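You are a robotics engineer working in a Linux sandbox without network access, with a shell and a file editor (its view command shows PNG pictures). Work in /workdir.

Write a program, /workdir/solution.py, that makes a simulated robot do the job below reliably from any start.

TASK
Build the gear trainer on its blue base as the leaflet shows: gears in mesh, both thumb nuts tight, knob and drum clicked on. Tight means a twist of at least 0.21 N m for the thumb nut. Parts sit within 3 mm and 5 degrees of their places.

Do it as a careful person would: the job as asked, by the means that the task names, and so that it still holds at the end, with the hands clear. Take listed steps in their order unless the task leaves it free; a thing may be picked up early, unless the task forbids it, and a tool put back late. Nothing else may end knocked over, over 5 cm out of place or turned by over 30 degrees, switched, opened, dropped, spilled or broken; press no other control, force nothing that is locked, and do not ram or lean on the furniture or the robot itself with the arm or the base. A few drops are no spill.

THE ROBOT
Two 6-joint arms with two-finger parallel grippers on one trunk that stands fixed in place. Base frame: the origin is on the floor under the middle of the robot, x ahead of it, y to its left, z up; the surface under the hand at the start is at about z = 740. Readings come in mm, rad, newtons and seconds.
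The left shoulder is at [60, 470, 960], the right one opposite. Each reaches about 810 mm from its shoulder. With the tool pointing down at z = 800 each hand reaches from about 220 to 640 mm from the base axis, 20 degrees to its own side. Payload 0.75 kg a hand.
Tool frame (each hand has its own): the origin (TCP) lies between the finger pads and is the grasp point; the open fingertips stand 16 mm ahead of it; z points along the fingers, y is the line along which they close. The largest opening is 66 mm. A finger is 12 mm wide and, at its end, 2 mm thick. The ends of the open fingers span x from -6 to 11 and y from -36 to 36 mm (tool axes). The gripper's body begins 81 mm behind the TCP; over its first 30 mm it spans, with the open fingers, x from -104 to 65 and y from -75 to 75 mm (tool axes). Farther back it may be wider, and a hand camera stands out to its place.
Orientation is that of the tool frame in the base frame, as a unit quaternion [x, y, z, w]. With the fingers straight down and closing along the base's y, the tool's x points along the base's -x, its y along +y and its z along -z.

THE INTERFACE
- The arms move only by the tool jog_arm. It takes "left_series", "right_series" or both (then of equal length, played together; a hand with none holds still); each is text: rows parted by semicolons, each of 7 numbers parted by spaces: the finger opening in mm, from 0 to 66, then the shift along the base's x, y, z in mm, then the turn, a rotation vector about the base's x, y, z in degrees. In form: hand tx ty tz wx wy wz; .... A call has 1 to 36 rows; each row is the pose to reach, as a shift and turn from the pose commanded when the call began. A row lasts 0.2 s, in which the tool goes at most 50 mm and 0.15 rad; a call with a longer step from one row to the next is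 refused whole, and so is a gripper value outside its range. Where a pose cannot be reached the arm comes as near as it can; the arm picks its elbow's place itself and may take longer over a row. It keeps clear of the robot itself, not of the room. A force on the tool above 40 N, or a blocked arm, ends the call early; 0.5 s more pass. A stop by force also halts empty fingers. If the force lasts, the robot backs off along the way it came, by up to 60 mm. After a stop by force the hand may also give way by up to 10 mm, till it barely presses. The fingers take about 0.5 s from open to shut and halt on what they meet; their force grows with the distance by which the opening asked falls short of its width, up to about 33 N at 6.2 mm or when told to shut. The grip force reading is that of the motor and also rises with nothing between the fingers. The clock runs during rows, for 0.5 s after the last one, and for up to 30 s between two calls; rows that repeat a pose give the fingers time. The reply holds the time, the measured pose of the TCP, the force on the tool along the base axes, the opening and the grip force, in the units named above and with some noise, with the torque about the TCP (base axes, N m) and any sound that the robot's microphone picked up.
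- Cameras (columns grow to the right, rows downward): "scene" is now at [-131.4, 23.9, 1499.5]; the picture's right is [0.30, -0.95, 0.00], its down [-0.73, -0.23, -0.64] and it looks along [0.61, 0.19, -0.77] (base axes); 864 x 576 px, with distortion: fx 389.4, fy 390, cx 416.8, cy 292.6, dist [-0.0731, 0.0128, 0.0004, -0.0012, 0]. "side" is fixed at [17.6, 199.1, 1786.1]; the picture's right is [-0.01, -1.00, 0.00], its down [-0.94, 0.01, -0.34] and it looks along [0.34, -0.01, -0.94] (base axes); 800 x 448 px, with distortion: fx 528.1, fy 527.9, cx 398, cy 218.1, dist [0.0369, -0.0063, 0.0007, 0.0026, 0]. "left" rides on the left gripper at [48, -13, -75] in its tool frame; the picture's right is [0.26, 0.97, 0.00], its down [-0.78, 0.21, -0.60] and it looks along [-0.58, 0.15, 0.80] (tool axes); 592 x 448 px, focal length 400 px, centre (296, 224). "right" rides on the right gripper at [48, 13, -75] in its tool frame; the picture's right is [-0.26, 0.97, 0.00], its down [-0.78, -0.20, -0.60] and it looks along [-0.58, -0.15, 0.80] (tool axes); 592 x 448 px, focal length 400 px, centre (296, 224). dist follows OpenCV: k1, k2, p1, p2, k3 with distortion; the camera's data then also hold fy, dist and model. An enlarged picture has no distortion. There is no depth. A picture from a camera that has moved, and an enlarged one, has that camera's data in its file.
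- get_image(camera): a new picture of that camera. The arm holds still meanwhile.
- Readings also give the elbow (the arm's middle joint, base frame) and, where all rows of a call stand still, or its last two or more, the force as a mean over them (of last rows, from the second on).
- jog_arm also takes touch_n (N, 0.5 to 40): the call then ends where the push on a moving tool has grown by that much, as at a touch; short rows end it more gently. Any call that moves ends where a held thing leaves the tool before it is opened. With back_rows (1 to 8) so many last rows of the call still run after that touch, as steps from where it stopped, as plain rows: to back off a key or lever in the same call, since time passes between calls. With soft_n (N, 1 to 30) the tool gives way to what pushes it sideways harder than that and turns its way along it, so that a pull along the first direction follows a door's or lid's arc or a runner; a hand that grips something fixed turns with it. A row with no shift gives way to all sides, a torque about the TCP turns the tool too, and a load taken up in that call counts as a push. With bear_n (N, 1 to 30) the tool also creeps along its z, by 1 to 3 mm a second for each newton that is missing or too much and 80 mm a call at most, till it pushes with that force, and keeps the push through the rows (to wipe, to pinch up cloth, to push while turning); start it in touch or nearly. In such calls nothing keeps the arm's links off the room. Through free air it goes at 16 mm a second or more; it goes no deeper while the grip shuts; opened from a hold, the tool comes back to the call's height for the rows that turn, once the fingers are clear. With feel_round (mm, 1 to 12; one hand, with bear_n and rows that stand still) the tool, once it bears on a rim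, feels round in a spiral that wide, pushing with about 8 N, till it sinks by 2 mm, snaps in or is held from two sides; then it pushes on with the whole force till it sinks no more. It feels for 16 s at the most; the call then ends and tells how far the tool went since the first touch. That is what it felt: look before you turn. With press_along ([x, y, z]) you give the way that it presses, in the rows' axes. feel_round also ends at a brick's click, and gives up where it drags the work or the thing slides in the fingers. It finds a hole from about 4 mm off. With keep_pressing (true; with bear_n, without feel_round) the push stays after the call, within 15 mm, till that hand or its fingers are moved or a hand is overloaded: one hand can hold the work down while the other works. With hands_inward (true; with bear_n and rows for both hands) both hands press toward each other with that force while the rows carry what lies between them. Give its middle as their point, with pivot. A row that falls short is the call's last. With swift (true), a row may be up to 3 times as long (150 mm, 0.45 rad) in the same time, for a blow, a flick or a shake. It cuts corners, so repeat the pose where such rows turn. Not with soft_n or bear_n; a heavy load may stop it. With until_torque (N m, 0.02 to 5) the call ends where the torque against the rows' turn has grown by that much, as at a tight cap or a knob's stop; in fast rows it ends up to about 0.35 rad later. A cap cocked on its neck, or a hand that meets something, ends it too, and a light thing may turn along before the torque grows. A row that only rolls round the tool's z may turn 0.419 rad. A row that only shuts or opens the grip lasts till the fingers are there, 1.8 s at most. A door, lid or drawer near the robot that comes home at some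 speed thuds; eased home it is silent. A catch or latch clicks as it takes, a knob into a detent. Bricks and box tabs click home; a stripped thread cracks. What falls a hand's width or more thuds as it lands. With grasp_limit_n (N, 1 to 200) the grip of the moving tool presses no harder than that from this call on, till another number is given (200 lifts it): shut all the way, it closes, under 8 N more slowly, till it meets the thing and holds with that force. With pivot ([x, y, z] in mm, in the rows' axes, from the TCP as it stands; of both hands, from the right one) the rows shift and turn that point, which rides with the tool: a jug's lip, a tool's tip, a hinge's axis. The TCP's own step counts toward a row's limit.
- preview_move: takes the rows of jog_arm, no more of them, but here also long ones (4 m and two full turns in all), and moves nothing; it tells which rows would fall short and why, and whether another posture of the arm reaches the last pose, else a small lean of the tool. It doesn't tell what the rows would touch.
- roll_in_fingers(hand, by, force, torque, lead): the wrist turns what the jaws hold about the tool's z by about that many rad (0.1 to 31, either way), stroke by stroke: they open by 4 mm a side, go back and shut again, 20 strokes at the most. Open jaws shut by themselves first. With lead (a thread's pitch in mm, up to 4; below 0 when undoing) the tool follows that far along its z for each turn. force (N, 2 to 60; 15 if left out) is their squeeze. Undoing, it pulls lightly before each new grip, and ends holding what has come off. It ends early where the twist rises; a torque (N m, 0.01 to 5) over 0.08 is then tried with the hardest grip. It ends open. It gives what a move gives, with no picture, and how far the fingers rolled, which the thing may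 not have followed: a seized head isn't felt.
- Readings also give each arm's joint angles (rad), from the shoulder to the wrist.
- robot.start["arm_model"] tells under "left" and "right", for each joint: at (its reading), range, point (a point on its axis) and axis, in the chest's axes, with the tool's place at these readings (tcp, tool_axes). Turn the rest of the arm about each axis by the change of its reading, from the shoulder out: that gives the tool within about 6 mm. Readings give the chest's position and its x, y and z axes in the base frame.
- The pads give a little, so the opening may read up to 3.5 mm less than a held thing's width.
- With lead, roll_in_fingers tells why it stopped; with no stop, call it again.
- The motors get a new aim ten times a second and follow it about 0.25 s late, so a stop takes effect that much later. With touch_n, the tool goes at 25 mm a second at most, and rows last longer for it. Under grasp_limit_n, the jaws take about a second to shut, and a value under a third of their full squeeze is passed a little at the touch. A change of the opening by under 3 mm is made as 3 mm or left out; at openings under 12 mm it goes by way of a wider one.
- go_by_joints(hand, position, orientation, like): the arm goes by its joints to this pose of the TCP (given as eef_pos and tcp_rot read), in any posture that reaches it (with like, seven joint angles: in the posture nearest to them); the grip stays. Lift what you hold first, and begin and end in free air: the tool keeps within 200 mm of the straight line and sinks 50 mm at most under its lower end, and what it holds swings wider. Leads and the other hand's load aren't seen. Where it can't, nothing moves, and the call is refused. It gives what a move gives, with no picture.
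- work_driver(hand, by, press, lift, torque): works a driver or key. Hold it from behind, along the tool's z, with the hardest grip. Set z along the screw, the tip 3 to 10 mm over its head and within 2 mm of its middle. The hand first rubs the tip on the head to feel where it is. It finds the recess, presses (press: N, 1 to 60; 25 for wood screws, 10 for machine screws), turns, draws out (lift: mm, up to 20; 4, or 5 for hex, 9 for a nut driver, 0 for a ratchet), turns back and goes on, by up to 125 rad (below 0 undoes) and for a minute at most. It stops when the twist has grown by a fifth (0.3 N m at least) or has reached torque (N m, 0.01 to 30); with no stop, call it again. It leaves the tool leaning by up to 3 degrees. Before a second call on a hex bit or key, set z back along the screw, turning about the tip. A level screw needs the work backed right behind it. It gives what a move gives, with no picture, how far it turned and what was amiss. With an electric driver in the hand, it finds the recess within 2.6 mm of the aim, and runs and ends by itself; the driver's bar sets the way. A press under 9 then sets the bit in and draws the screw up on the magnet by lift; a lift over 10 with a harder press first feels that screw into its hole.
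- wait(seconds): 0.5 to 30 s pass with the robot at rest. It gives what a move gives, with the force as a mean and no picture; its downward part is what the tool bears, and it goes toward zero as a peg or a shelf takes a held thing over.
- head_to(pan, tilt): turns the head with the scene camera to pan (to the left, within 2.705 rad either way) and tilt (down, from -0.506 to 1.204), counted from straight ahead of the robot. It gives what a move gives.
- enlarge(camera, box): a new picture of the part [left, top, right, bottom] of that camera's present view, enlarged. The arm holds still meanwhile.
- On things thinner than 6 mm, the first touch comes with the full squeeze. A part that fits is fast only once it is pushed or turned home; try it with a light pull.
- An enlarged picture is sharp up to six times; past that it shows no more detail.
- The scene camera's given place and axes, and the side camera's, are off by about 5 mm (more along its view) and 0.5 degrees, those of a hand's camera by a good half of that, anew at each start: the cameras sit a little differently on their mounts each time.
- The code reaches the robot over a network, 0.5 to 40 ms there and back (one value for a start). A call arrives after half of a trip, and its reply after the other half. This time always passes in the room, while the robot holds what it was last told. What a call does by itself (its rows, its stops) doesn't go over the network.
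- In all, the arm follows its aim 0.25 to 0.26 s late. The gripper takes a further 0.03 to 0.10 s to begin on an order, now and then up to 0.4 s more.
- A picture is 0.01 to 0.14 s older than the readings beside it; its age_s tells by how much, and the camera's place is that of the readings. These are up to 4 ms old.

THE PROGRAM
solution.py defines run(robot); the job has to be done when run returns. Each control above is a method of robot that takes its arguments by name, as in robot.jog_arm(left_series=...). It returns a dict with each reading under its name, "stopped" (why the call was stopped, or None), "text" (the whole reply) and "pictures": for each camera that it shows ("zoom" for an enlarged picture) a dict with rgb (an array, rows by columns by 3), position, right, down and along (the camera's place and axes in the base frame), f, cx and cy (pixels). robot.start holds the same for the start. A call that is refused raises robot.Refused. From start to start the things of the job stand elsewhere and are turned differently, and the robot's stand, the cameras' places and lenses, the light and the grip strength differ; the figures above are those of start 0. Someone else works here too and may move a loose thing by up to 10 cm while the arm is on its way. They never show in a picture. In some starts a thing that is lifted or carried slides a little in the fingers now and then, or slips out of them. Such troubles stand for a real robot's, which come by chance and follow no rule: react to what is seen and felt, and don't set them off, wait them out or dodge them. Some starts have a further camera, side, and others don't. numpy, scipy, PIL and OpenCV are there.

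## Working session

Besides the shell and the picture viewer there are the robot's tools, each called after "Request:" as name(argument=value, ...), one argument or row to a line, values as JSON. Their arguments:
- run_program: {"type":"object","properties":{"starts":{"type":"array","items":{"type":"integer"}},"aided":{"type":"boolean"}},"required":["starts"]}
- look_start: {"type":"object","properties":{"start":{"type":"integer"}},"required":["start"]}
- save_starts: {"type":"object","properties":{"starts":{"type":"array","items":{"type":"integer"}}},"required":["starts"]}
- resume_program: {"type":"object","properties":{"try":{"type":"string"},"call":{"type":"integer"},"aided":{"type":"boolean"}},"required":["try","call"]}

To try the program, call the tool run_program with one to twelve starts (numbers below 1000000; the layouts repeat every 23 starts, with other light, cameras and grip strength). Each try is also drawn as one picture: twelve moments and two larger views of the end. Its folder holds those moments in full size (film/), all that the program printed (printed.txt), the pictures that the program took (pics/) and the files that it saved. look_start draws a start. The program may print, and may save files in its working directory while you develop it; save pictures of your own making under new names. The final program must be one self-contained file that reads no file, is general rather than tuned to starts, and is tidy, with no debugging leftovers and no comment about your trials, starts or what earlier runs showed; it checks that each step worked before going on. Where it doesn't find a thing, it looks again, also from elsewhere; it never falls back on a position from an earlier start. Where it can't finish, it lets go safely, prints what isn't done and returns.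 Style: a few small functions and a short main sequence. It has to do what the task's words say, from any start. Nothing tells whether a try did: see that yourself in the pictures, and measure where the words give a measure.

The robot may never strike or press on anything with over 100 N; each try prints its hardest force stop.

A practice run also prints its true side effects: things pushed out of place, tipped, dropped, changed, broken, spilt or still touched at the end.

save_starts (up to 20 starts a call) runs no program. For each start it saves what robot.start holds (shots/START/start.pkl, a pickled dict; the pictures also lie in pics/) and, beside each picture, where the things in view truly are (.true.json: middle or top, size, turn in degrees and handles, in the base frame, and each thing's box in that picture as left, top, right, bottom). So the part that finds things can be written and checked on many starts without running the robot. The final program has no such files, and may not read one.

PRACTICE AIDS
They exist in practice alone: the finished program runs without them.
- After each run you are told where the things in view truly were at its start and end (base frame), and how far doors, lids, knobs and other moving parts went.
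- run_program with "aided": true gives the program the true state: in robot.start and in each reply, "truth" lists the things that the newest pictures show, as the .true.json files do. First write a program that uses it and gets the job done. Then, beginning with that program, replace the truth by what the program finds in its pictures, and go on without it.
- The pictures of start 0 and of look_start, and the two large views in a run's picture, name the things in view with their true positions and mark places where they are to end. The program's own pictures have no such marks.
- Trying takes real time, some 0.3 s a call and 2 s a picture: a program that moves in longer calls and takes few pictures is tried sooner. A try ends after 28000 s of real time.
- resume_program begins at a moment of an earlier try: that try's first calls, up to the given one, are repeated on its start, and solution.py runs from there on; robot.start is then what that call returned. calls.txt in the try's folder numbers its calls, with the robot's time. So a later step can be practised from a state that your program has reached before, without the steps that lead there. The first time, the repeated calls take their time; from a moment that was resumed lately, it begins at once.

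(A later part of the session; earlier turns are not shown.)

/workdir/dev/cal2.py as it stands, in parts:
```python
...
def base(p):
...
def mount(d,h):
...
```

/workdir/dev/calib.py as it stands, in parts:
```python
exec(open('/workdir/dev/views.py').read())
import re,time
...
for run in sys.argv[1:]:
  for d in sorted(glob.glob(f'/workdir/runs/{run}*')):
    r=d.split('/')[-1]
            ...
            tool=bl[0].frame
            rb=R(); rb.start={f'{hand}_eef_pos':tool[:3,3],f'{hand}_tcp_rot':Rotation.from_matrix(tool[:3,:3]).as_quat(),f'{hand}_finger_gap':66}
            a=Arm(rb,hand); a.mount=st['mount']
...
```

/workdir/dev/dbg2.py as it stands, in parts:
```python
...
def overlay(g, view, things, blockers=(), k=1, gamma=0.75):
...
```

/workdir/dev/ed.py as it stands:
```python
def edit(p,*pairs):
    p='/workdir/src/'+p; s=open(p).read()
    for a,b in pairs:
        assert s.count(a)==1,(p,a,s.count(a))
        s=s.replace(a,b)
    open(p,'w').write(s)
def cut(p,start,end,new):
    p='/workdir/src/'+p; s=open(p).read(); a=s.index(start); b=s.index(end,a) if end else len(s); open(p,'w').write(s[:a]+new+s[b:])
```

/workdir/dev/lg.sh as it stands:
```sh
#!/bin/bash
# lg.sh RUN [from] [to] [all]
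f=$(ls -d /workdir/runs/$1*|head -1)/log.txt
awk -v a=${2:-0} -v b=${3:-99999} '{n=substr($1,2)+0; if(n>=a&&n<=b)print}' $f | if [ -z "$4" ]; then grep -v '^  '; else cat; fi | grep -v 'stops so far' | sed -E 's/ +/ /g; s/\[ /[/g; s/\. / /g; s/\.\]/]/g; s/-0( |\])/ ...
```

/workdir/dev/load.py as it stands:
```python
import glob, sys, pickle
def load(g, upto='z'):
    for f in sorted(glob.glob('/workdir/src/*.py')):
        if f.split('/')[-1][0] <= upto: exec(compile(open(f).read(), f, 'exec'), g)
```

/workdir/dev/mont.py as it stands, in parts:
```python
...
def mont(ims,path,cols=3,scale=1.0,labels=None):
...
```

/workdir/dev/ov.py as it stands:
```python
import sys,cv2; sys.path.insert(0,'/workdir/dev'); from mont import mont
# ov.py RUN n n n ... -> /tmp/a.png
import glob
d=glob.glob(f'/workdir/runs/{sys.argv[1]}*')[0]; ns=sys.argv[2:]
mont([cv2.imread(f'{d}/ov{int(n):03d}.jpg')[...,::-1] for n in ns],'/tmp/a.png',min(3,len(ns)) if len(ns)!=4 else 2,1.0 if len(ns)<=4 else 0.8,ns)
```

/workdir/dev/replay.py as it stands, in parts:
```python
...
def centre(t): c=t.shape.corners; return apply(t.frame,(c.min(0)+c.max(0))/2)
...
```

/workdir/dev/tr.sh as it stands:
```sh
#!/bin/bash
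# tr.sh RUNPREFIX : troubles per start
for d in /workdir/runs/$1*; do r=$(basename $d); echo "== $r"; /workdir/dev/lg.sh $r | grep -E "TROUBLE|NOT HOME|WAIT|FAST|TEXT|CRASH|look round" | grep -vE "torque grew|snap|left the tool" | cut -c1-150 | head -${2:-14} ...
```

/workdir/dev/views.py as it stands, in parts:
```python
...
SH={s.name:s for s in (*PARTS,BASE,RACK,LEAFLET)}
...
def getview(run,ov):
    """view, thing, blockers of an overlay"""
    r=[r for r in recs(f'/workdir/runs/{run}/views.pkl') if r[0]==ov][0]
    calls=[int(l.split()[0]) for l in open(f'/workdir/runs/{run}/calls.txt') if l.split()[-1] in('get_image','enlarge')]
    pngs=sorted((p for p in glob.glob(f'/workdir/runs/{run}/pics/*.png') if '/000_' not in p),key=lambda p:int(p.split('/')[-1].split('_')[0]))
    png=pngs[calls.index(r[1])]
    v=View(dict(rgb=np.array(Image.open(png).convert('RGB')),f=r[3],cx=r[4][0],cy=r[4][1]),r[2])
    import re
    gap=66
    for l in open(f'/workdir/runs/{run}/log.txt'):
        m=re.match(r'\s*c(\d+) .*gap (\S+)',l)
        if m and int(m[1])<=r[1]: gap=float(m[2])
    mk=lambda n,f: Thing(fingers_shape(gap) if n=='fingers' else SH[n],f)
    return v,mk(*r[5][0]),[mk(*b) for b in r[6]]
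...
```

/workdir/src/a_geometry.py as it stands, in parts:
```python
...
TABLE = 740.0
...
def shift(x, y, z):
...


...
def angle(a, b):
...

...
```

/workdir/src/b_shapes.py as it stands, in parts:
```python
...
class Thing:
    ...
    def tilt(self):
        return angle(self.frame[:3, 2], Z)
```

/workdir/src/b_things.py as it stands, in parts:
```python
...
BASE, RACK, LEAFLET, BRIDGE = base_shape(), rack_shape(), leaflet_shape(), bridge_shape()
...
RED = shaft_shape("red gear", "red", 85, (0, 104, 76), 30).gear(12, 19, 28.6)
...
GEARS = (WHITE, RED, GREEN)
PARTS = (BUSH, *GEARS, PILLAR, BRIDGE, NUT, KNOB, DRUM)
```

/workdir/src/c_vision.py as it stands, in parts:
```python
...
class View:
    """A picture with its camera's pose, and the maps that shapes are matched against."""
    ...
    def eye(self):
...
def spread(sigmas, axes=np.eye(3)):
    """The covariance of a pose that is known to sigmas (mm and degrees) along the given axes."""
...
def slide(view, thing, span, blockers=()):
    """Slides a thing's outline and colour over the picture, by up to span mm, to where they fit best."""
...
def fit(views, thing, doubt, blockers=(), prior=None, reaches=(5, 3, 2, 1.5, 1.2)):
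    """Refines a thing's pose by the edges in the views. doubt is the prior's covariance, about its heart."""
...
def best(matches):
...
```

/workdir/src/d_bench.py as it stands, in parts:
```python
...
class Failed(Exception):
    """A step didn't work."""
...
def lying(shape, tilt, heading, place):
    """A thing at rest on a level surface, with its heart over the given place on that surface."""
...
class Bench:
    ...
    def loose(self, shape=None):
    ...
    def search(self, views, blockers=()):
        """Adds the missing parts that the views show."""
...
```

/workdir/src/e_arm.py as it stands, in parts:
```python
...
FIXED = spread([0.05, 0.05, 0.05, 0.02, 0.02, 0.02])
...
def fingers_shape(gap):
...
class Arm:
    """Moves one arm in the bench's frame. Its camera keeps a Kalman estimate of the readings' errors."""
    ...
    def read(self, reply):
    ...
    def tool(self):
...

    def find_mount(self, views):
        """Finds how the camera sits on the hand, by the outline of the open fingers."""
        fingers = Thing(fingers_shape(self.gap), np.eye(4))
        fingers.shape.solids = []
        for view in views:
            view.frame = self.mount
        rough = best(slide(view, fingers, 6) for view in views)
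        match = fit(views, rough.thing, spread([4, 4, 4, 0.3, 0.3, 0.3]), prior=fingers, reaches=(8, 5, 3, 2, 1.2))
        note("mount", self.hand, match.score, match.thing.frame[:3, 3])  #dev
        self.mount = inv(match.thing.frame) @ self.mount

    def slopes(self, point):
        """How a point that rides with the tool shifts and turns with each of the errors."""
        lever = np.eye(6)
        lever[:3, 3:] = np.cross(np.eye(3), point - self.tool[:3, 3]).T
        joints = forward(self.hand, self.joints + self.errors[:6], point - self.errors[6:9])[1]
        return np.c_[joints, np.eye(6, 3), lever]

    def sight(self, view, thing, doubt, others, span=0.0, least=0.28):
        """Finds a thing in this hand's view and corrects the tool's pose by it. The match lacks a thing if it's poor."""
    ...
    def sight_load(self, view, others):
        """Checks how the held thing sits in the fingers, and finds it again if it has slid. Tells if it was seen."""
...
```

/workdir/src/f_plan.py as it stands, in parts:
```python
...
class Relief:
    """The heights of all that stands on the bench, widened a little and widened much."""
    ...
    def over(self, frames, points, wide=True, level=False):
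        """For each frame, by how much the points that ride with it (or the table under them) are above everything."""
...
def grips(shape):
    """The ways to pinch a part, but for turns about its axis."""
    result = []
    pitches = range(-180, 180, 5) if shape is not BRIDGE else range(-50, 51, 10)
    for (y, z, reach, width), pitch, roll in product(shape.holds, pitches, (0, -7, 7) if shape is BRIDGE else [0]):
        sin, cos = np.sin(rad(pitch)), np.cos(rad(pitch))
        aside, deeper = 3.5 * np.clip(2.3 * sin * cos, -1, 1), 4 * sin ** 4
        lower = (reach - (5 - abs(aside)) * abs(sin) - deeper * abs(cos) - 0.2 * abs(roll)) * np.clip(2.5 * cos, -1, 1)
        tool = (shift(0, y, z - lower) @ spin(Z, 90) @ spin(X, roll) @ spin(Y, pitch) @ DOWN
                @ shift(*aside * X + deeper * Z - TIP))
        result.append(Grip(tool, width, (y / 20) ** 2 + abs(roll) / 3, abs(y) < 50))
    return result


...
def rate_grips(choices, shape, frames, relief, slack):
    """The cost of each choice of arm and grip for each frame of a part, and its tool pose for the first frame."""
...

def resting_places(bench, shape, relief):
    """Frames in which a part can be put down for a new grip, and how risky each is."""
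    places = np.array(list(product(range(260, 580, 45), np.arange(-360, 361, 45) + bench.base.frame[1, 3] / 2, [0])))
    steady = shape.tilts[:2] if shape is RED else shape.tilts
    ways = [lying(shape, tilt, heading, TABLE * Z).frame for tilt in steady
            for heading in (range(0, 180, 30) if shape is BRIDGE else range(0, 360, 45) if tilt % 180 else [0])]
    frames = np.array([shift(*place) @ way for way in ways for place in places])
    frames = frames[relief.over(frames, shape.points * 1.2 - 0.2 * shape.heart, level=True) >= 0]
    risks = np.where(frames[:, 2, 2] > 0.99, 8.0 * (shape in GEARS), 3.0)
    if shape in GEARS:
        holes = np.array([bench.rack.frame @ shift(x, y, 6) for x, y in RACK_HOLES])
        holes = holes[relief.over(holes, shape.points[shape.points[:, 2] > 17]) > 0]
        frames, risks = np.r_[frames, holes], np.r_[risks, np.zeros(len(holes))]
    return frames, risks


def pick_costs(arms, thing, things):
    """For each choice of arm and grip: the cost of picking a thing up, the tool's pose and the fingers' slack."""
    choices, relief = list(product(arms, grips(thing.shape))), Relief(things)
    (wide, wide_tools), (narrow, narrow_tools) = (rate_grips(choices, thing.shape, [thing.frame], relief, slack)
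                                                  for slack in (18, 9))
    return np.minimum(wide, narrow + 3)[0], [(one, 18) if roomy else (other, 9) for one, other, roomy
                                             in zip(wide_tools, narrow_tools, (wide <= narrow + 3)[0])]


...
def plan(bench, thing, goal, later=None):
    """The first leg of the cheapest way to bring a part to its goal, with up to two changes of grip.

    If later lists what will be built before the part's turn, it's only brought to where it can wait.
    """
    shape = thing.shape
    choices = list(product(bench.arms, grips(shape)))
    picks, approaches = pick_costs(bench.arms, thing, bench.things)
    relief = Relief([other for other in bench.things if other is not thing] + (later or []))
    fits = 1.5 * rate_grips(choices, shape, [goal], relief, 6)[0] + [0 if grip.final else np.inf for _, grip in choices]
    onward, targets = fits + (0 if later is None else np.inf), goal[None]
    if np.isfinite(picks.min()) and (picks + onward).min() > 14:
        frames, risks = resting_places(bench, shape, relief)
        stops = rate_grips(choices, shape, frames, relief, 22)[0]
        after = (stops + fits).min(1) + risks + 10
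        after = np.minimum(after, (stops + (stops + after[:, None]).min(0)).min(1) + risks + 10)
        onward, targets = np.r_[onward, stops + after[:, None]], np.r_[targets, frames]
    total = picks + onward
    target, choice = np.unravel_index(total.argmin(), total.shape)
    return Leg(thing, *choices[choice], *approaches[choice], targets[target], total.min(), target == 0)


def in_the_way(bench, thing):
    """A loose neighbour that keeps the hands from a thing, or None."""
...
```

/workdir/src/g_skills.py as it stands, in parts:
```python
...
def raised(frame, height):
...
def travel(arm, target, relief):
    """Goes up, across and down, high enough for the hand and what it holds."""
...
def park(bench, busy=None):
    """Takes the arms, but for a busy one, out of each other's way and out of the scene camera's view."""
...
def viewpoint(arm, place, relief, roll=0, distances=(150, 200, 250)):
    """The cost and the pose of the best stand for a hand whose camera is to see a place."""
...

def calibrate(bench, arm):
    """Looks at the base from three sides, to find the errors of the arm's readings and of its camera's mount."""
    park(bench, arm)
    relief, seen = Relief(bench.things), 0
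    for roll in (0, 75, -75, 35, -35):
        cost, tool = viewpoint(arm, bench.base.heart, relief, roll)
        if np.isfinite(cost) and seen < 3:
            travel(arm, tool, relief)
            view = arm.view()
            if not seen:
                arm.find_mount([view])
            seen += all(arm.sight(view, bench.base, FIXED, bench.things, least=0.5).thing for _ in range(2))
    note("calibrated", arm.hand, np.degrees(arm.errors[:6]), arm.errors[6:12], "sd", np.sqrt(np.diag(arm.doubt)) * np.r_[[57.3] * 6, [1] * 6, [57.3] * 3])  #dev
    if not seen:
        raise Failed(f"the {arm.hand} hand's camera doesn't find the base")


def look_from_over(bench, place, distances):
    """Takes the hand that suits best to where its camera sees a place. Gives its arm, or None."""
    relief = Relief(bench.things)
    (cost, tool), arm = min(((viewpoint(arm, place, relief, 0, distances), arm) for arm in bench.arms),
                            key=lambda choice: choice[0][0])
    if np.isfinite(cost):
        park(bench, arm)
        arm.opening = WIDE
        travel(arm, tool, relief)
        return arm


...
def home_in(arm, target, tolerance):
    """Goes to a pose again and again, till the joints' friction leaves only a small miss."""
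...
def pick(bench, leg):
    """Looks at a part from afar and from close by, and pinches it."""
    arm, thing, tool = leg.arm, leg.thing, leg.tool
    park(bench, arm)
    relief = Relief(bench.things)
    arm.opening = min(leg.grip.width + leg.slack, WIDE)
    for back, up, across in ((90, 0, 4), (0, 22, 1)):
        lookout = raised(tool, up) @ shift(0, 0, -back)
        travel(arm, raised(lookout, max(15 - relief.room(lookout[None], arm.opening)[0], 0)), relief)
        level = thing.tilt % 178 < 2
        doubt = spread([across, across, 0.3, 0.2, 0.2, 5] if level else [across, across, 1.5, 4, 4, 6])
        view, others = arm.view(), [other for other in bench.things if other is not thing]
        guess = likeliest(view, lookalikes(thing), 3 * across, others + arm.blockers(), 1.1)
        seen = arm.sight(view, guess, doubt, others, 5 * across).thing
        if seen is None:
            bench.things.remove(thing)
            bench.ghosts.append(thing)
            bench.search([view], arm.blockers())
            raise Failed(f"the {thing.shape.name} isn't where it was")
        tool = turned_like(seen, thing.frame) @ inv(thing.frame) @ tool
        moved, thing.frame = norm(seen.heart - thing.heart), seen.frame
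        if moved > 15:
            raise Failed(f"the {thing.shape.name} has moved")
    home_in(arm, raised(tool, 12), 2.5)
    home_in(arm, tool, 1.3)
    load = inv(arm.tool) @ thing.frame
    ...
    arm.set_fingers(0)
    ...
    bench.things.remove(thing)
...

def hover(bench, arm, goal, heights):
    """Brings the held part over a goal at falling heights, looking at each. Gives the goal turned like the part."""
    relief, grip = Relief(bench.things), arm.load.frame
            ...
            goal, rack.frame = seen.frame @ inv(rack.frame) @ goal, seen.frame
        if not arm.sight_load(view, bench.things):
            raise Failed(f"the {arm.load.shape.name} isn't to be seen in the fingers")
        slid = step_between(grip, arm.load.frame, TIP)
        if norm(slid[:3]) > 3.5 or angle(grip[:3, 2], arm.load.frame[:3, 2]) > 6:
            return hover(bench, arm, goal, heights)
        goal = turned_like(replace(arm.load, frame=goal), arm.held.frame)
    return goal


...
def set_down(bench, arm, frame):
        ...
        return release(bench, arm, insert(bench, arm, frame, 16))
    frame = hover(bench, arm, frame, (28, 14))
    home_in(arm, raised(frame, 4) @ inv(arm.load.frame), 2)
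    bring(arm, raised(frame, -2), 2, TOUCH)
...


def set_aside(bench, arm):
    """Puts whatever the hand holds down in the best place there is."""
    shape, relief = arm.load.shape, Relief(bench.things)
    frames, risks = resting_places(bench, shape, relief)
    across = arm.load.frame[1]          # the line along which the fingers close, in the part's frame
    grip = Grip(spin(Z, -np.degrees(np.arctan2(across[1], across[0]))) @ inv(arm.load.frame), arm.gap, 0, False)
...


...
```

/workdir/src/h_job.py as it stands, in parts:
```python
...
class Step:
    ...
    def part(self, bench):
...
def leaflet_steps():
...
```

View /tmp/a.png

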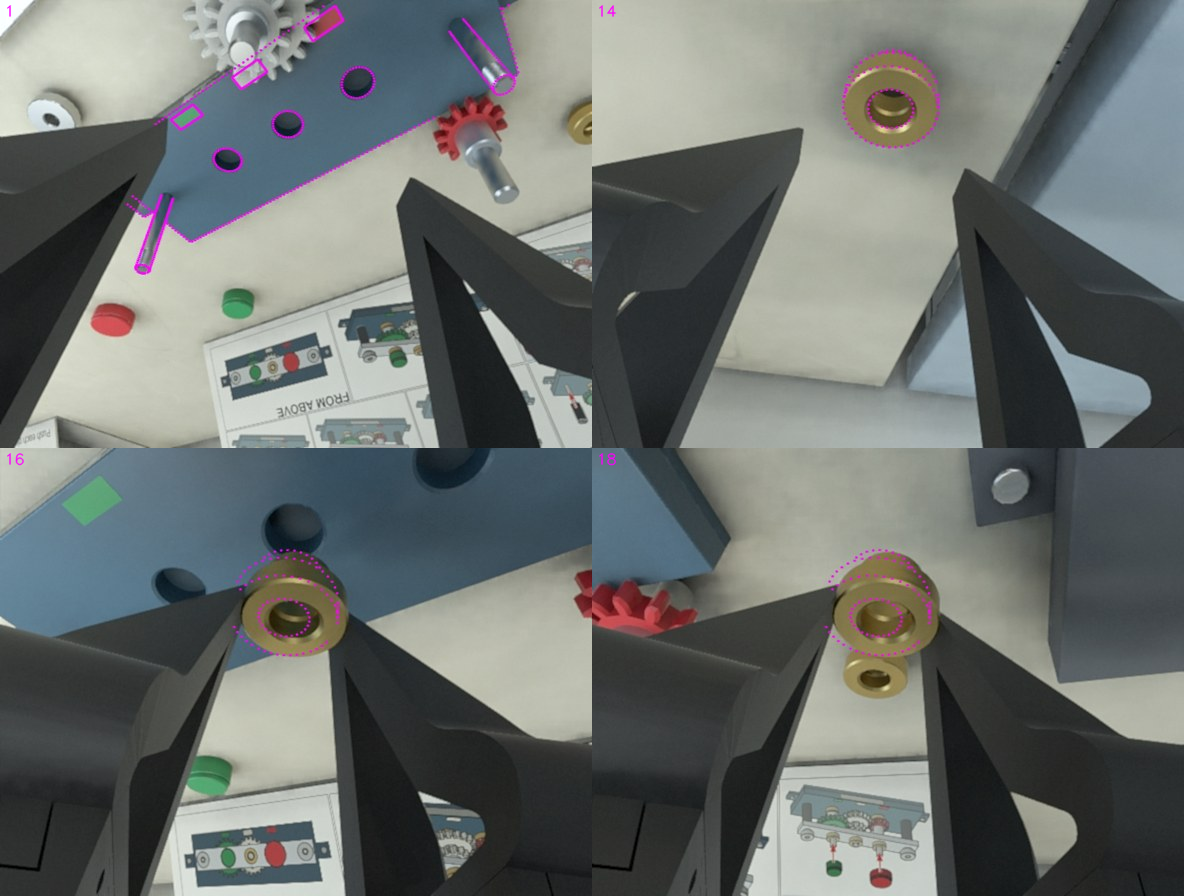

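```bash
cd /workdir && cat > dev/mount.py <<'EOF'
exec(open('/workdir/dev/views.py').read())
import re,time
class R: pass
note=lambda *a,**k: None
ims=[]
for run in sys.argv[1:]:
  for d in sorted(glob.glob(f'/workdir/runs/{run}*')):
    r=d.split('/')[-1]
    L=open(d+'/log.txt').read().splitlines()
    for k,l in enumerate(L):
        if ' mount ' in l:
            hand=l.split()[3]; ov=int(re.search(r'ov(\d+)',L[k+1])[1])
            v,t,bl=getview(r,ov); tool=bl[0].frame
            rb=R(); rb.start={f'{hand}_eef_pos':tool[:3,3],f'{hand}_tcp_rot':Rotation.from_matrix(tool[:3,:3]).as_quat(),f'{hand}_finger_gap':66}
            a=Arm(rb,hand)
            v0=View(dict(rgb=np.array(Image.open(f'{d}/pics/000_{hand}.png').convert('RGB')),f=v.f,cx=v.centre[0],cy=v.centre[1]),a.mount)
            v.frame=a.mount
            fingers = Thing(fingers_shape(66), np.eye(4)); fingers.shape.solids = []
            out=[]
            for views in ([v0],[v0,v]):
                D=spread([4, 4, 4, 0.3, 0.3, 0.3])
                m=best(fit(views,slide(views[0],g,8).thing,D,prior=fingers,reaches=(8,5,3,2,1.2)) for g in [replace(fingers,frame=shift(*a.mount[:3,2]*z)) for z in (-6,-3,0,3,6)])
                out+= ['%.2f'%m.score,m.thing.frame[:3,3].round(1)]
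            print(r,' '.join(l.split()[3:]),'|',*out)
            if r=='024_start28' and hand=='left':
                ims=[overlay(globals(),x,[m.thing],[],2) for x in (v0,v)]
if ims: mont(ims,'/tmp/a.png',2,0.6,['0','1'])
EOF
python dev/mount.py 024 023
```

```text
024_start11 left 0.89 [-1.5 -1.9 4. ] | 0.89 [-1.6 -1.9  4.2] 0.93 [-1.6 -1.9  4.2]
024_start11 right 0.87 [ 0.2 -0.7 -0.9] | 0.87 [ 0.1 -0.7 -0.7] 0.90 [ 0.1 -0.7 -0.7]
024_start23 left 0.82 [ 2.2 -2.4 -3.8] | 0.82 [ 2.1 -2.4 -3.7] 0.88 [ 2.1 -2.3 -3.7]
024_start23 right 0.89 [ 1.8 2.2 -0.4] | 0.87 [ 1.7  2.1 -0.2] 0.92 [ 1.7  2.1 -0.3]
024_start26 left 0.89 [-1.2 -1.1 1.3] | 0.84 [-1.1 -1.1  1.1] 0.90 [-1.1 -1.1  1.1]
024_start26 right 0.86 [ 1. 0.7 -0.8] | 0.88 [ 1.1  0.7 -0.9] 0.91 [ 1.1  0.7 -0.9]
024_start27 left 0.86 [-0.6 2.2 2.1] | 0.87 [-0.7  2.2  2.3] 0.90 [-0.7  2.2  2.3]
024_start27 right 0.88 [ 0.6 1.6 -3.2] | 0.90 [ 0.6  1.6 -3.1] 0.92 [ 0.6  1.6 -3.1]
024_start28 left 0.59 [-3.1 -3.7 -0.8] | 0.84 [-5.9 -1.3  5.8] 0.90 [-6.  -1.3  5.8]
024_start28 right 0.86 [ 3.9 -1.6 1.9] | 0.83 [ 3.9 -1.6  1.9] 0.89 [ 3.9 -1.6  1.9]
024_start29 left 0.88 [ 1.1 -2.6 -5.2] | 0.90 [ 1.1 -2.6 -5.4] 0.92 [ 1.2 -2.6 -5.4]
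024_start29 right 0.87 [ 1.5 0.4 -3.8] | 0.88 [ 1.5  0.4 -3.9] 0.91 [ 1.5  0.4 -3.9]
024_start31 left 0.89 [ 4.7 2. -2.1] | 0.86 [ 4.7  1.9 -2.2] 0.91 [ 4.7  1.9 -2.2]
024_start31 right 0.86 [-3.3 1. 3.5] | 0.88 [-3.2  1.   3.3] 0.90 [-3.2  1.   3.3]
024_start32 left 0.89 [ 5. -0.3 -2.8] | 0.86 [ 5.  -0.3 -2.7] 0.91 [ 5.  -0.3 -2.8]
024_start32 right 0.82 [-2.9 0.4 -0.1] | 0.88 [-2.9  0.4 -0.2] 0.87 [-3.   0.4 -0.1]
024_start33 left 0.84 [-2.3 0.8 -1.9] | 0.88 [-2.4  0.8 -1.8] 0.89 [-2.4  0.8 -1.8]
024_start33 right 0.89 [-5. 3.4 2.9] | 0.88 [-5.   3.4  3. ] 0.91 [-5.   3.4  3. ]
024_start34 left 0.86 [ 5. 0.5 -6.8] | 0.89 [ 5.   0.5 -6.9] 0.91 [ 5.   0.5 -6.9]
024_start34 right 0.88 [ 3.7 2.6 -4.4] | 0.88 [ 3.7  2.6 -4.4] 0.92 [ 3.8  2.6 -4.4]
023_start11 left 0.90 [-1.5 -1.9 4. ] | 0.89 [-1.6 -1.9  4.2] 0.93 [-1.6 -1.9  4.2]
023_start11 right 0.88 [ 0.2 -0.7 -0.9] | 0.87 [ 0.1 -0.7 -0.7] 0.91 [ 0.1 -0.7 -0.7]
023_start24 left 0.90 [-1.3 -0.5 -3.8] | 0.88 [-1.3 -0.6 -3.7] 0.91 [-1.3 -0.5 -3.8]
023_start24 right 0.84 [ 4.1 -1.2 0.1] | 0.85 [ 4.2 -1.2  0.1] 0.88 [ 4.2 -1.2  0.1]
023_start25 left 0.91 [-1.3 -2. -0.9] | 0.88 [-1.2 -2.  -1. ] 0.92 [-1.2 -2.  -1. ]
023_start25 right 0.87 [-3.6 3.1 0. ] | 0.88 [-3.5  3.1 -0.1] 0.90 [-3.5  3.1 -0.1]
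023_start27 left 0.87 [-0.6 2.2 2.1] | 0.87 [-0.7  2.2  2.3] 0.91 [-0.7  2.2  2.3]
023_start27 right 0.87 [ 0.6 1.6 -3.2] | 0.90 [ 0.6  1.6 -3.1] 0.92 [ 0.6  1.6 -3.1]
023_start30 left 0.89 [-3.4 -2.1 2. ] | 0.88 [-3.3 -2.1  1.8] 0.91 [-3.3 -2.1  1.9]
023_start30 right 0.85 [0.1 0.3 1.1] | 0.91 [0.1 0.3 0.9] 0.91 [0.1 0.3 0.9]
023_start5 left 0.89 [-1.4 0.7 -0.3] | 0.85 [-1.4  0.7 -0.1] 0.90 [-1.5  0.7 -0.1]
023_start5 right 0.56 [ 3.1 -0.5 -0.8] | 0.88 [ 3.9  0.5 -3.1] 0.90 [ 3.9  0.5 -3.2]
```

```bash
cd /workdir && cat > dev/ck.py <<'EOF'
exec(open('/workdir/dev/views.py').read())
import time
note=lambda *a,**k: None
def bench_at(run,call):
    arms,rest,things,left,_=pickle.load(open(f'/workdir/runs/{run}/ck{call:04d}.pkl','rb'))
    full=lambda t: t and Thing(SH[t[0]],t[1],t[2])
    b=object.__new__(Bench); b.ghosts=[]; vars(b).update(rest,robot=None,things=[full(t) for t in things],arms=[]); b.base,b.rack=b.things[:2]
    for st in arms:
        a=object.__new__(Arm); vars(a).update(st,robot=None,load=full(st['load'])); b.arms.append(a)
    return b,leaflet_steps()[16-left:]
EOF
cat > /tmp/t.py <<'EOF'
exec(open('/workdir/dev/ck.py').read())
for run,c in (('024_start29',114),('024_start33',517)):
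    b,todo=bench_at(run,c); part=todo[0].part(b); th=b.loose(part.shape)[0]
    print(run,th.heart,th.tilt,th.frame[:3,2])
    picks,ap=pick_costs(b.arms,th,b.things); print('pick',picks.min(),np.isfinite(picks).sum(), 'alone',pick_costs(b.arms,th,[th])[0].min(),'fixed',pick_costs(b.arms,th,[t for t in b.things if not t.loose or t is th])[0].min())
    shape=th.shape; choices=list(product(b.arms,grips(shape))); relief=Relief([o for o in b.things if o is not th])
    fits=1.5*rate_grips(choices,shape,[part.frame],relief,6)[0]
    frames,risks=resting_places(b,shape,relief); stops=rate_grips(choices,shape,frames,relief,22)[0]
    tl=np.degrees(np.arccos(frames[:,2,2])).round()
    after=(stops+fits).min(1)+risks+10
    for k in range(4):
        print(k,{t:round(after[tl==t].min(),1) for t in set(tl)},(picks+stops+after[:,None]).min())
        after=np.minimum(after,(stops+(stops+after[:,None]).min(0)).min(1)+risks+10)
    pit=np.array([angle(g.tool[:3,2],-Z)*np.sign(g.tool[2,0]) for a,g in choices])
    for t in sorted(set(tl)): print(t,sorted(set(pit[np.isfinite(stops[tl==t].min(0))].round().astype(int).tolist())))
    print('pick',sorted(set(pit[np.isfinite(picks)].round().astype(int).tolist())))
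EOF
python /tmp/t.py; python dev/ov.py 024_start29 37 38
```

```text
024_start29 [563.21  45.28 771.08] 122.04135413923512 [ 0.17  0.83 -0.53]
pick inf 0 alone inf fixed inf
0 {np.float64(0.0): np.float64(10.1), np.float64(36.0): np.float64(13.7), np.float64(126.0): np.float64(inf)} inf
1 {np.float64(0.0): np.float64(10.1), np.float64(36.0): np.float64(13.7), np.float64(126.0): np.float64(32.0)} inf
2 {np.float64(0.0): np.float64(10.1), np.float64(36.0): np.float64(13.7), np.float64(126.0): np.float64(32.0)} inf
3 {np.float64(0.0): np.float64(10.1), np.float64(36.0): np.float64(13.7), np.float64(126.0): np.float64(32.0)} inf
0.0 [-65, -60, -55, -50, -45, -40, -35, -30, -25, -20, -15, -10, -5, 0, 5, 10, 15, 20, 25, 30, 35, 40, 45, 50, 55, 60, 65]
36.0 [-100, -95, -90, -85, -80, -75, -70, -65, -60, -55, -50, -45, -40, -35, -30, -25, -20, -15, -10, -5, 0, 5, 10, 15, 20, 25, 30, 35, 40, 45, 50, 55, 60, 65, 70, 75, 80, 85, 90, 95]
126.0 [-175, -170, -165, -160, -155, -150, -145, -140, -135, -130, -125, -120, -115, -110, -105, -100, -95, -90, -85, -80, 75, 80, 85, 90, 95, 100, 105, 110, 115, 120, 125, 130, 135, 140, 145, 150, 155, 160, 165, 170]
pick []
024_start33 [ 268.51 -645.3   747.39] 179.95879708153683 [-0.  0. -1.]
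pick inf 0 alone inf fixed inf
0 {np.float64(0.0): np.float64(10.0), np.float64(90.0): np.float64(19.5), np.float64(180.0): np.float64(inf)} inf
1 {np.float64(0.0): np.float64(10.0), np.float64(90.0): np.float64(19.5), np.float64(180.0): np.float64(inf)} inf
2 {np.float64(0.0): np.float64(10.0), np.float64(90.0): np.float64(19.5), np.float64(180.0): np.float64(inf)} inf
3 {np.float64(0.0): np.float64(10.0), np.float64(90.0): np.float64(19.5), np.float64(180.0): np.float64(inf)} inf
0.0 [-50, -45, -40, -35, -30, -25, -20, -15, -10, -5, 0, 5, 10, 15, 20, 25, 30, 35, 40, 45]
90.0 [-140, -135, -130, -125, -120, -115, -110, -105, -100, -95, -90, -85, -80, -75, -70, -65, -60, -55, -50, -45, 40, 45, 50, 55, 60, 65, 70, 75, 80, 85, 90, 95, 100, 105, 110, 115, 120, 125, 130, 135]
180.0 []
pick []
```

View /tmp/a.png

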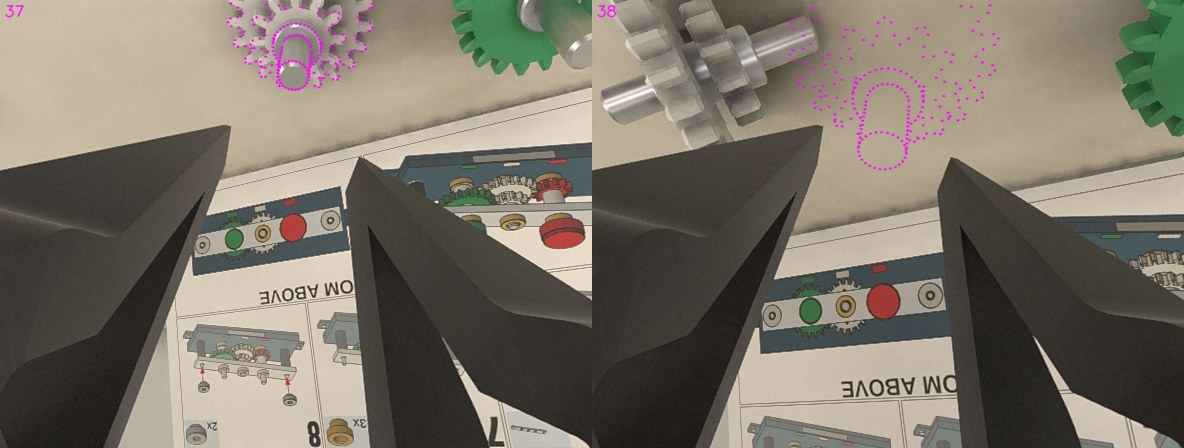

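```bash
cd /workdir && cat > dev/fallen.py <<'EOF'
# how often a part that lies somewhere else / otherwise has no plan
exec(open('/workdir/dev/ck.py').read())
import collections
rng=np.random.default_rng(int(sys.argv[1])); N=int(sys.argv[2]); only=sys.argv[3:]
runs=[d.split('/')[-1] for d in sorted(glob.glob('/workdir/runs/02[14]_*'))]
cks=[]
for r in runs:
    seen=set()
    for p in sorted(glob.glob(f'/workdir/runs/{r}/ck*.pkl')):
        left=pickle.load(open(p,'rb'))[3]
        if left not in seen: seen.add(left); cks.append((r,int(p[-8:-4]),leaflet_steps()[16-left].shape))
for shape in PARTS:
  if only and shape.name not in only: continue
  for tilt in shape.tilts:
    res=[]; bad=[]
    for k in range(N):
        c=[c for c in cks if c[2] is shape]; r,call,_=c[rng.integers(len(c))]
        b,todo=bench_at(r,call); part=todo[0].part(b)
        if not b.loose(shape): continue
        th=b.loose(shape)[0]; b.things.remove(th); rel=Relief(b.things)
        for _ in range(200):
            a=rng.uniform(0,2*np.pi); p=th.heart if rng.random()<0.7 else part.heart
            p=np.r_[p[:2]+rng.uniform(0,100)*np.array([np.cos(a),np.sin(a)]),TABLE]
            t=lying(shape,tilt,rng.uniform(0,360),p)
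            if p[0]>225 and rel.over(t.frame[None],shape.points,False,True)[0]>=0: break
        else: continue
        b.things.append(t); leg=plan(b,t,part.frame); cost=leg.cost
        if not np.isfinite(cost):
            ob=in_the_way(b,t); pc=pick_costs(b.arms,t,b.things)[0].min(); al=pick_costs(b.arms,t,[t])[0].min()
            if ob is None: bad.append(f"{'reach' if al==np.inf else 'fixed' if pc==np.inf else 'onward'}({p[0]:.0f},{p[1]:.0f})")
            else: cost=99
        res.append(cost)
    res=np.array(res); print(f'{shape.name:10} {tilt:3} n{len(res)} median {np.median(res):.0f} neighbours {(res==99).sum()} none {np.isinf(res).sum()}',*bad[:6],flush=True)
EOF
time python dev/fallen.py 0 10
```

```text
bush         0 n10 median 2 neighbours 0 none 0
bush       180 n10 median 27 neighbours 0 none 1 fixed(780,447)
bush        66 n10 median 6 neighbours 0 none 1 fixed(518,42)
bush        90 n10 median 9 neighbours 0 none 0
white gear   0 n10 median 1 neighbours 0 none 0
white gear  36 n10 median 2 neighbours 0 none 0
white gear 126 n10 median inf neighbours 0 none 10 reach(616,395) reach(560,129) reach(614,157) reach(592,77) reach(289,356) reach(548,63)
red gear     0 n10 median 0 neighbours 0 none 0
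red gear   104 n10 median 22 neighbours 0 none 1 reach(570,82)
red gear    76 n10 median 6 neighbours 0 none 0
green gear   0 n10 median 2 neighbours 0 none 0
green gear  52 n10 median 3 neighbours 0 none 0
green gear 124 n10 median inf neighbours 1 none 6 reach(394,265) reach(405,112) reach(358,259) fixed(571,-189) fixed(536,300) reach(326,62)
pillar       0 n10 median 3 neighbours 0 none 1 reach(673,26)
pillar      90 n10 median 14 neighbours 0 none 2 reach(641,-98) reach(635,10)
bridge       0 n10 median 1 neighbours 0 none 1 reach(671,-107)
thumb nut    0 n10 median 0 neighbours 0 none 0
thumb nut  180 n10 median inf neighbours 0 none 10 reach(536,-313) reach(602,-254) reach(556,-327) reach(587,-207) reach(292,177) reach(531,49)
thumb nut   90 n10 median 20 neighbours 0 none 2 fixed(540,37) reach(615,-51)
knob         0 n10 median 5 neighbours 0 none 0
knob       180 n10 median 26 neighbours 0 none 0
knob        90 n10 median 7 neighbours 0 none 0
drum         0 n10 median 1 neighbours 0 none 0
drum       180 n10 median 26 neighbours 0 none 0
drum        90 n10 median 9 neighbours 0 none 0
real	8m3.934s
user	6m33.828s
sys	0m8.214s
```

```bash
cd /workdir && cat > /tmp/e3.py <<'EOF'
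exec(open('/workdir/dev/ed.py').read())
cut('e_arm.py','    def find_mount(self, views):','    def slopes(','''    def find_mount(self, views):
        """Finds how the camera sits on the hand, by the outline of the open fingers."""
        fingers = Thing(fingers_shape(self.gap), np.eye(4))
        fingers.shape.solids = []
        for view in views:
            view.frame = self.mount
        guesses = [replace(fingers, frame=shift(*self.mount[:3, 2] * farther)) for farther in range(-12, 13, 3)]
        doubt = spread([4, 4, 4, 0.3, 0.3, 0.3])
        match = best(fit(views, slide(view, guess, 10).thing, doubt, prior=fingers, reaches=(8, 5, 3, 2, 1.2))
                     for view, guess in product(views, guesses))
        note("mount", self.hand, match.score, match.thing.frame[:3, 3])  #dev
        self.mount = inv(match.thing.frame) @ self.mount

''')
cut('g_skills.py','def calibrate(bench, arm):','def look_from_over','''def calibrate(bench, arm):
    """Looks at the base from three sides, to find the errors of the arm's readings and of its camera's mount."""
    park(bench, arm)
    relief, views, seen = Relief(bench.things), [arm.view()], 0
    for roll in (0, 75, -75, 35, -35):
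        cost, tool = viewpoint(arm, bench.base.heart, relief, roll)
        if np.isfinite(cost) and seen < 3:
            travel(arm, tool, relief)
            views.append(arm.view())
            if not seen:
                arm.find_mount(views)
            seen += all(arm.sight(views[-1], bench.base, FIXED, bench.things, least=0.5).thing for _ in range(2))
    note("calibrated", arm.hand, np.degrees(arm.errors[:6]), arm.errors[6:12], "sd", np.sqrt(np.diag(arm.doubt)) * np.r_[[57.3] * 6, [1] * 6, [57.3] * 3])  #dev
    if not seen:
        raise Failed(f"the {arm.hand} hand's camera doesn't find the base")


''')
edit('b_shapes.py',
("""        return angle(self.frame[:3, 2], Z)
""","""        return angle(self.frame[:3, 2], Z)

    @property
    def overhangs(self):
        \"\"\"Whether it is a gear that lies so that its wheel leans over the end by which it is pinched.\"\"\"
        return self.shape in GEARS and self.tilt > 110
"""))
edit('f_plan.py',
("""    pitches = range(-180, 180, 5) if shape is not BRIDGE else range(-50, 51, 10)
""","""    pitches = range(-50, 51, 10) if shape is BRIDGE else range(-100, 101, 5) if shape in GEARS else range(-180, 180, 5)
"""),
("""        aside, deeper = 3.5""","""        reach = reach if cos > 0 else min(reach, shape.corners[:, 2].max() - z - 1.5)
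        aside, deeper = 3.5"""),
("""    choices, relief = list(product(arms, grips(thing.shape))), Relief(things)
""","""    choices = list(product(arms, grips(thing.shape)))
    relief = Relief([other for other in things if other is not thing or not thing.overhangs])
"""),
("""    steady = shape.tilts[:2] if shape is RED else shape.tilts
""","""    steady = shape.tilts[:2] if shape in GEARS else shape.tilts
"""),
("""    risks = np.where(frames[:, 2, 2] > 0.99, 8.0 * (shape in GEARS), 3.0)
    if shape in GEARS:
""","""    risks = np.where(frames[:, 2, 2] > 0.99, 8.0 * (shape in GEARS), 3.0)
    if shape in GEARS and rack:
"""),
("def resting_places(bench, shape, relief):","def resting_places(bench, shape, relief, rack=True):"),
("""        after = (stops + fits).min(1) + risks + 10
        after = np.minimum(after, (stops + (stops + after[:, None]).min(0)).min(1) + risks + 10)
""","""        after = (stops + fits).min(1) + risks + 10
        for _ in range(2):
            after = np.minimum(after, (stops + (stops + after[:, None]).min(0)).min(1) + risks + 10)
"""),
("with up to two changes of grip","with up to three changes of grip"))
edit('g_skills.py',
("""    for back, up, across in ((90, 0, 4), (0, 22, 1)):
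        lookout = raised(tool, up) @ shift(0, 0, -back)
""","""    out = -tool[:3, 2] if thing.overhangs else Z
    for back, up, across in ((90, 0, 4), (0, 22, 1)):
        lookout = shift(*up * out) @ tool @ shift(0, 0, -back)
"""),
("""    home_in(arm, raised(tool, 12), 2.5)
""","""    home_in(arm, shift(*12 * out) @ tool, 2.5)
"""),
("""def hover(bench, arm, goal, heights):
""","""def hover(bench, arm, goal, heights, must_see=True):
"""),
("""        if not arm.sight_load(view, bench.things):
""","""        if not arm.sight_load(view, bench.things) and must_see:
"""),
("""            return hover(bench, arm, goal, heights)
""","""            return hover(bench, arm, goal, heights, must_see)
"""),
("""    frame = hover(bench, arm, frame, (28, 14))
""","""    frame = hover(bench, arm, frame, (28, 14), must_see=False)
"""),
("""    frames, risks = resting_places(bench, shape, relief)
    across""","""    frames, risks = resting_places(bench, shape, relief, rack=False)
    across"""),
("Puts whatever the hand holds down in the best place there is.","Puts whatever the hand holds down in the best place on the table."))
EOF
python /tmp/e3.py && python dev/build.py && time python dev/fallen.py 1 6 "white gear" "green gear" "thumb nut"; bash dev/tr.sh 024_start27 30;  bash dev/tr.sh 024_start32
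```

```text
1803 lines
white gear   0 n6 median 0 neighbours 0 none 0
white gear  36 n6 median 15 neighbours 0 none 2 reach(702,-25) reach(650,12)
white gear 126 n6 median inf neighbours 0 none 3 reach(668,402) reach(671,69) reach(697,356)
green gear   0 n6 median 1 neighbours 0 none 0
green gear  52 n6 median 3 neighbours 0 none 0
green gear 124 n6 median 19 neighbours 0 none 0
thumb nut    0 n6 median 1 neighbours 0 none 0
thumb nut  180 n6 median 26 neighbours 0 none 0
thumb nut   90 n6 median 8 neighbours 0 none 0
== 024_start27
c78 t170 TROUBLE the bush isn't where it was
c190 t393 TEXT left hand out of reach: row 14 (row 14: joint 2 at its end; short by 3.0 mm and 0.035 rad)
c191 t393 TEXT left hand out of reach: row 1 (row 1: joint 2 at its end; short by 6.0 mm and 0.052 rad)
c192 t396 TEXT left hand out of reach: row 13 (row 13: joint 2 at its end; short by 5.0 mm and 0.07 rad)
c193 t397 TEXT left hand out of reach: row 2 (row 2: joint 2 at its end; short by 7.0 mm and 0.122 rad)
c194 t398 TEXT left hand out of reach: row 2 (row 2: joint 2 at its end; short by 23.0 mm and 0.105 rad)
c194 t398 TEXT stopped in row 3 (left hand): the force on the tool passed its limit at 40 N
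c210 t423 TEXT left hand out of reach: row 15 (row 15: joint 2 at its end; short by 3.0 mm and 0.035 rad)
c211 t424 TEXT left hand out of reach: row 1 (row 1: joint 2 at its end; short by 5.0 mm and 0.087 rad)
c212 t425 TEXT left hand out of reach: row 1 (row 1: joint 2 at its end; short by 8.0 mm and 0.07 rad)
c213 t426 TEXT left hand out of reach: row 1 (row 1: joint 2 at its end; short by 3.0 mm and 0.035 rad)
c215 t427 TEXT left hand out of reach: row 1 (row 1: joint 2 at its end; short by 4.0 mm and 0.035 rad)
c215 t427 TEXT stopped in row 2 (left hand): the force on the tool passed its limit at 40 N
c216 t428 TEXT left hand out of reach: row 3 (row 3: joint 2 at its end; short by 4.0 mm and 0.0 rad)
c217 t429 TEXT left hand out of reach: row 1 (row 1: joint 2 at its end; short by 7.0 mm and 0.0 rad)
c218 t430 TEXT left hand out of reach: row 1 (row 1: joint 2 at its end; short by 5.0 mm and 0.0 rad)
c218 t430 TEXT stopped in row 2 (left hand): the force on the tool passed its limit at 40 N
c219 t431 TEXT left hand out of reach: row 3 (row 3: joint 2 at its end; short by 8.0 mm and 0.017 rad)
c219 t431 TEXT stopped in row 4 (left hand): the force on the tool passed its limit at 40 N
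c220 t432 TEXT left hand out of reach: row 4 (row 4: joint 2 at its end; short by 8.0 mm and 0.017 rad)
c220 t432 TEXT stopped in row 4 (left hand): the force on the tool passed its limit at 40 N
c221 t434 TEXT stopped in row 4 (left hand): the force on the tool passed its limit at 40 N
c222 t434 TEXT stopped in row 2 (left hand): the force on the tool passed its limit at 40 N
c223 t436 TEXT left hand out of reach: row 3 (row 3: joint 2 at its end; short by 4.0 mm and 0.0 rad)
c223 t436 TEXT stopped in row 4 (left hand): the force on the tool passed its limit at 40 N
c223 t436 TROUBLE the left hand can't get to its place
c224 t438 TEXT stopped in row 9 (left hand): the force on the tool passed its limit at 40 N
c224 t438 TROUBLE the left arm was stopped on its way: stopped in row 9 (left hand): the force on the tool passed its limit at 40 N
c225 t440 TEXT stopped in row 9 (left hand): the force on the tool passed its limit at 40 N
c225 t440 TROUBLE the left arm was stopped on its way: stopped in row 9 (left hand): the force on the tool passed its limit at 40 N
== 024_start32
c353 t678 TEXT right hand out of reach: row 18 (row 18: joint 5 at its end; short by 3.0 mm and 0.017 rad)
c488 t1016 FAST True [0 0 0 0 0 0 22 36 39] counted 0.03 seen [0.1 0.1 0.6]
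c608 t1314 FAST True [0 0 0 0 0 0 45] counted 0.09 seen [0 0 0.7]
c706 t1490 TEXT stopped in row 3 (right hand): the force on the tool passed its limit at 44 N
c707 t1491 TROUBLE the drum isn't fast
real	0m49.922s
user	0m48.147s
sys	0m1.158s
```

```bash
cd /workdir && bash dev/lg.sh 024_start27 183 200 all | cut -c1-190 | head -40; bash dev/lg.sh 024_start32 698 720 | grep -E "push|snap|over" | cut -c1-120
```

```text
 c183 t384 move left free miss [-0.3 -0.4 -2.2 0.1 0 0.4] q [-2.7 -2.7 -1.2 10.7 6.3 -13.4] hd [1 1 1 1 -1 -1] F [1.6 -2.8 2.9] gap 11.20 
c184 t384 sight left base span 3.11 rough 0.65 score 0.78 off [-0.9 -0.9 0.2 -0.1 0.1 -0.1] [ov059 n184]
c184 t384 load left green gear first 0.57 score 0.57 off (tool) [0 0 0 0 0.1 -0.1] [ov060 n184]
 c185 t385 move left free miss [-0.7 0.6 -3.7 0.3 0.1 0 ] q [-0.8 -2 -5.1 2.8 1.9 -1.7] hd [1 1 1 1 -1 -1] F [4.2 -5.8 1.2] gap 11.20 
c186 t385 sight left base span 1.72 rough 0.73 score 0.79 off [0 0 0.1 0 0 0 ] [ov061 n186]
c186 t385 load left green gear first 0.59 score 0.59 off (tool) [0 0 0 0 0.1 0 ] [ov062 n186]
 c187 t387 move left free miss [-2.1 -0.7 -0.5 0 0.1 -0.6] q [-0.3 -0.8 -0.2 -17.1 -4.8 19.4] hd [1 1 -1 1 -1 -1] F [-13.5 16.9 3.5] gap 11.20 
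 c188 t388 move left free miss [-0.1 -0.1 0.1 0.2 0 -0.1] q [0.2 -2.5 6.9 5.1 -6.8 -3.5] hd [1 1 -1 -1 -1 1] F [-13.8 19.1 2.3] gap 11.20 
 c189 t389 move left [0 0 0] miss [0 -0.5 3.6 -0.4 0 -0.2] q [1.3 5.2 -1.8 -14.5 -0.9 14.2] hd [1 1 1 1 -1 -1] F [3.2 -3.6 3.7] gap 11.20 
c189 t389 sink aim 11.50 at [0 -1 15.2 -0.4 0 -0.2] F [3.2 -3.6 3.7]
c190 t393 TEXT left hand out of reach: row 14 (row 14: joint 2 at its end; short by 3.0 mm and 0.035 rad)
 c190 t393 move left [0 0 0] miss [0.3 0.6 14.2 -1.2 -0.7 -6.9] q [32.6 -17.3 70 -156.4 -108.9 212.7] hd [1 -1 1 -1 -1 1] F [-18.4 22 8.6] gap 11.20 
c191 t393 TEXT left hand out of reach: row 1 (row 1: joint 2 at its end; short by 6.0 mm and 0.052 rad)
 c191 t393 move left [0 0 0] miss [1.8 1.3 25.4 -1.7 -1.5 -9.6] q [45.7 -21.9 110.8 -186.9 -162.9 268.1] hd [1 -1 1 -1 -1 1] F [-9.4 12.3 7.2] gap 11.20 
c191 t393 sink aim 11.50 at [1.7 -1.5 37.4 -1.7 -1.5 -9.6] F [-9.4 12.3 7.2]
c192 t396 TEXT left hand out of reach: row 13 (row 13: joint 2 at its end; short by 5.0 mm and 0.07 rad)
 c192 t396 move left [0 0 0] miss [-5.7 5.6 -4.1 -0.4 0.6 -11.3] q [49.1 -53.9 92.3 -236.8 -175 318.9] hd [1 -1 1 -1 -1 1] F [-23.5 27.2 9 ] gap 11.20 
c193 t397 TEXT left hand out of reach: row 2 (row 2: joint 2 at its end; short by 7.0 mm and 0.122 rad)
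 c193 t397 move left [0 0 0] miss [-5.3 10.4 18.1 -0.9 -0.4 -14.9] q [67.4 -19.7 92.5 -268.5 -246.9 389.8] hd [1 1 1 -1 -1 1] F [-2.6 4 5.2] gap 11.20 
c193 t397 sink aim 11.50 at [-7.8 8.7 29.8 -0.9 -0.4 -14.9] F [-2.6 4 5.2]
c194 t398 TEXT left hand out of reach: row 2 (row 2: joint 2 at its end; short by 23.0 mm and 0.105 rad)
c194 t398 TEXT stopped in row 3 (left hand): the force on the tool passed its limit at 40 N
 c194 t398 move left free miss [-8.2 14 12.4 -1.4 -1.7 -19.9] q [84.3 -55.2 137 -337 -301.6 505.2] hd [1 -1 1 -1 -1 1] F [6.2 -7.6 -0.7] gap 11.20 stopped in row 3 (left hand): the force on 
c194 t398 turn 11.80 clash 0.00
 c195 t402 move left free miss [-1.2 1.7 -11.8 1.2 0.9 0.2] q [-0.7 -17 7.1 15.9 -11.9 -21.2] hd [1 1 1 1 -1 -1] F [1 -0.6 2.2] gap 11.20 
c196 t402 sight left base span 2.76 rough 0.71 score 0.80 off [-0.3 -0.4 0.1 -0.1 0 0 ] [ov063 n196]
c196 t402 load left green gear first 0.56 score 0.56 off (tool) [0 0 0 0 0 0] [ov064 n196]
 c197 t403 move left free miss [-0.4 0.3 -4.4 0 0.1 0 ] q [0.3 -4.4 -6.2 -12.8 8.3 12.7] hd [1 1 1 1 -1 -1] F [5.6 -7.3 -0.1] gap 11.20 
 c198 t404 move left free miss [1.6 -2.4 10 -0.5 -0.4 0.1] q [-0.7 0.1 28 21.2 -13.4 -23 ] hd [1 -1 -1 -1 1 1] F [14.2 -18.5 -7.4] gap 11.20 
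 c199 t405 move left free miss [-1.3 0.2 0.9 0 -0.1 -0.1] q [-1.4 8.7 -14.7 -4.9 6.2 7.5] hd [-1 -1 1 1 -1 -1] F [8.1 -12.2 -7.1] gap 11.20 
c200 t405 sight left base span 2.36 rough 0.71 score 0.81 off [-0.4 -0.2 0.2 0 0 0 ] [ov065 n200]
c200 t405 load left green gear first 0.55 score 0.55 off (tool) [0 0 0 0 0 0] [ov066 n200]
c700 t1481 push 0 [1 1.8 1.3] [3.6 4.3 8.9] None
c701 t1482 push 8 [0.5 1.1 1 ] [-7.1 -6.5 13.9] None
c702 t1484 push 15 [-2.2 -1.5 1 ] [7 7.9 9.3] None
c703 t1485 push 21 [-3.1 -2.4 0 ] [-7.3 -6.1 27.2] None
c704 t1487 push 26 [-3 -2.4 -0.1] [-10.8 -9.6 29.5] None
c705 t1488 push 30 [-3.1 -2.6 -0.3] [-4.4 -2.9 33.8] None
c706 t1490 push 36 [-4.3 -1.1 1.4] [-2.1 -1.5 1.1] stopped in row 3 (right hand): the force on the tool passed its limit
c707 t1491 over drum right 15 0.53
c714 t1501 push 0 [1.4 2.5 1.4] [5.1 4.6 9.3] None
c715 t1503 push 8 [0.3 1 0.8] [-6.9 -6 14 ] None
c716 t1504 push 15 [-0.2 0.2 0.3] [9.5 9 22.4] None
c717 t1505 TEXT heard: snap
c717 t1505 push 21 [-0.5 0.1 -0.4] [2.4 4.4 25.3] None
```

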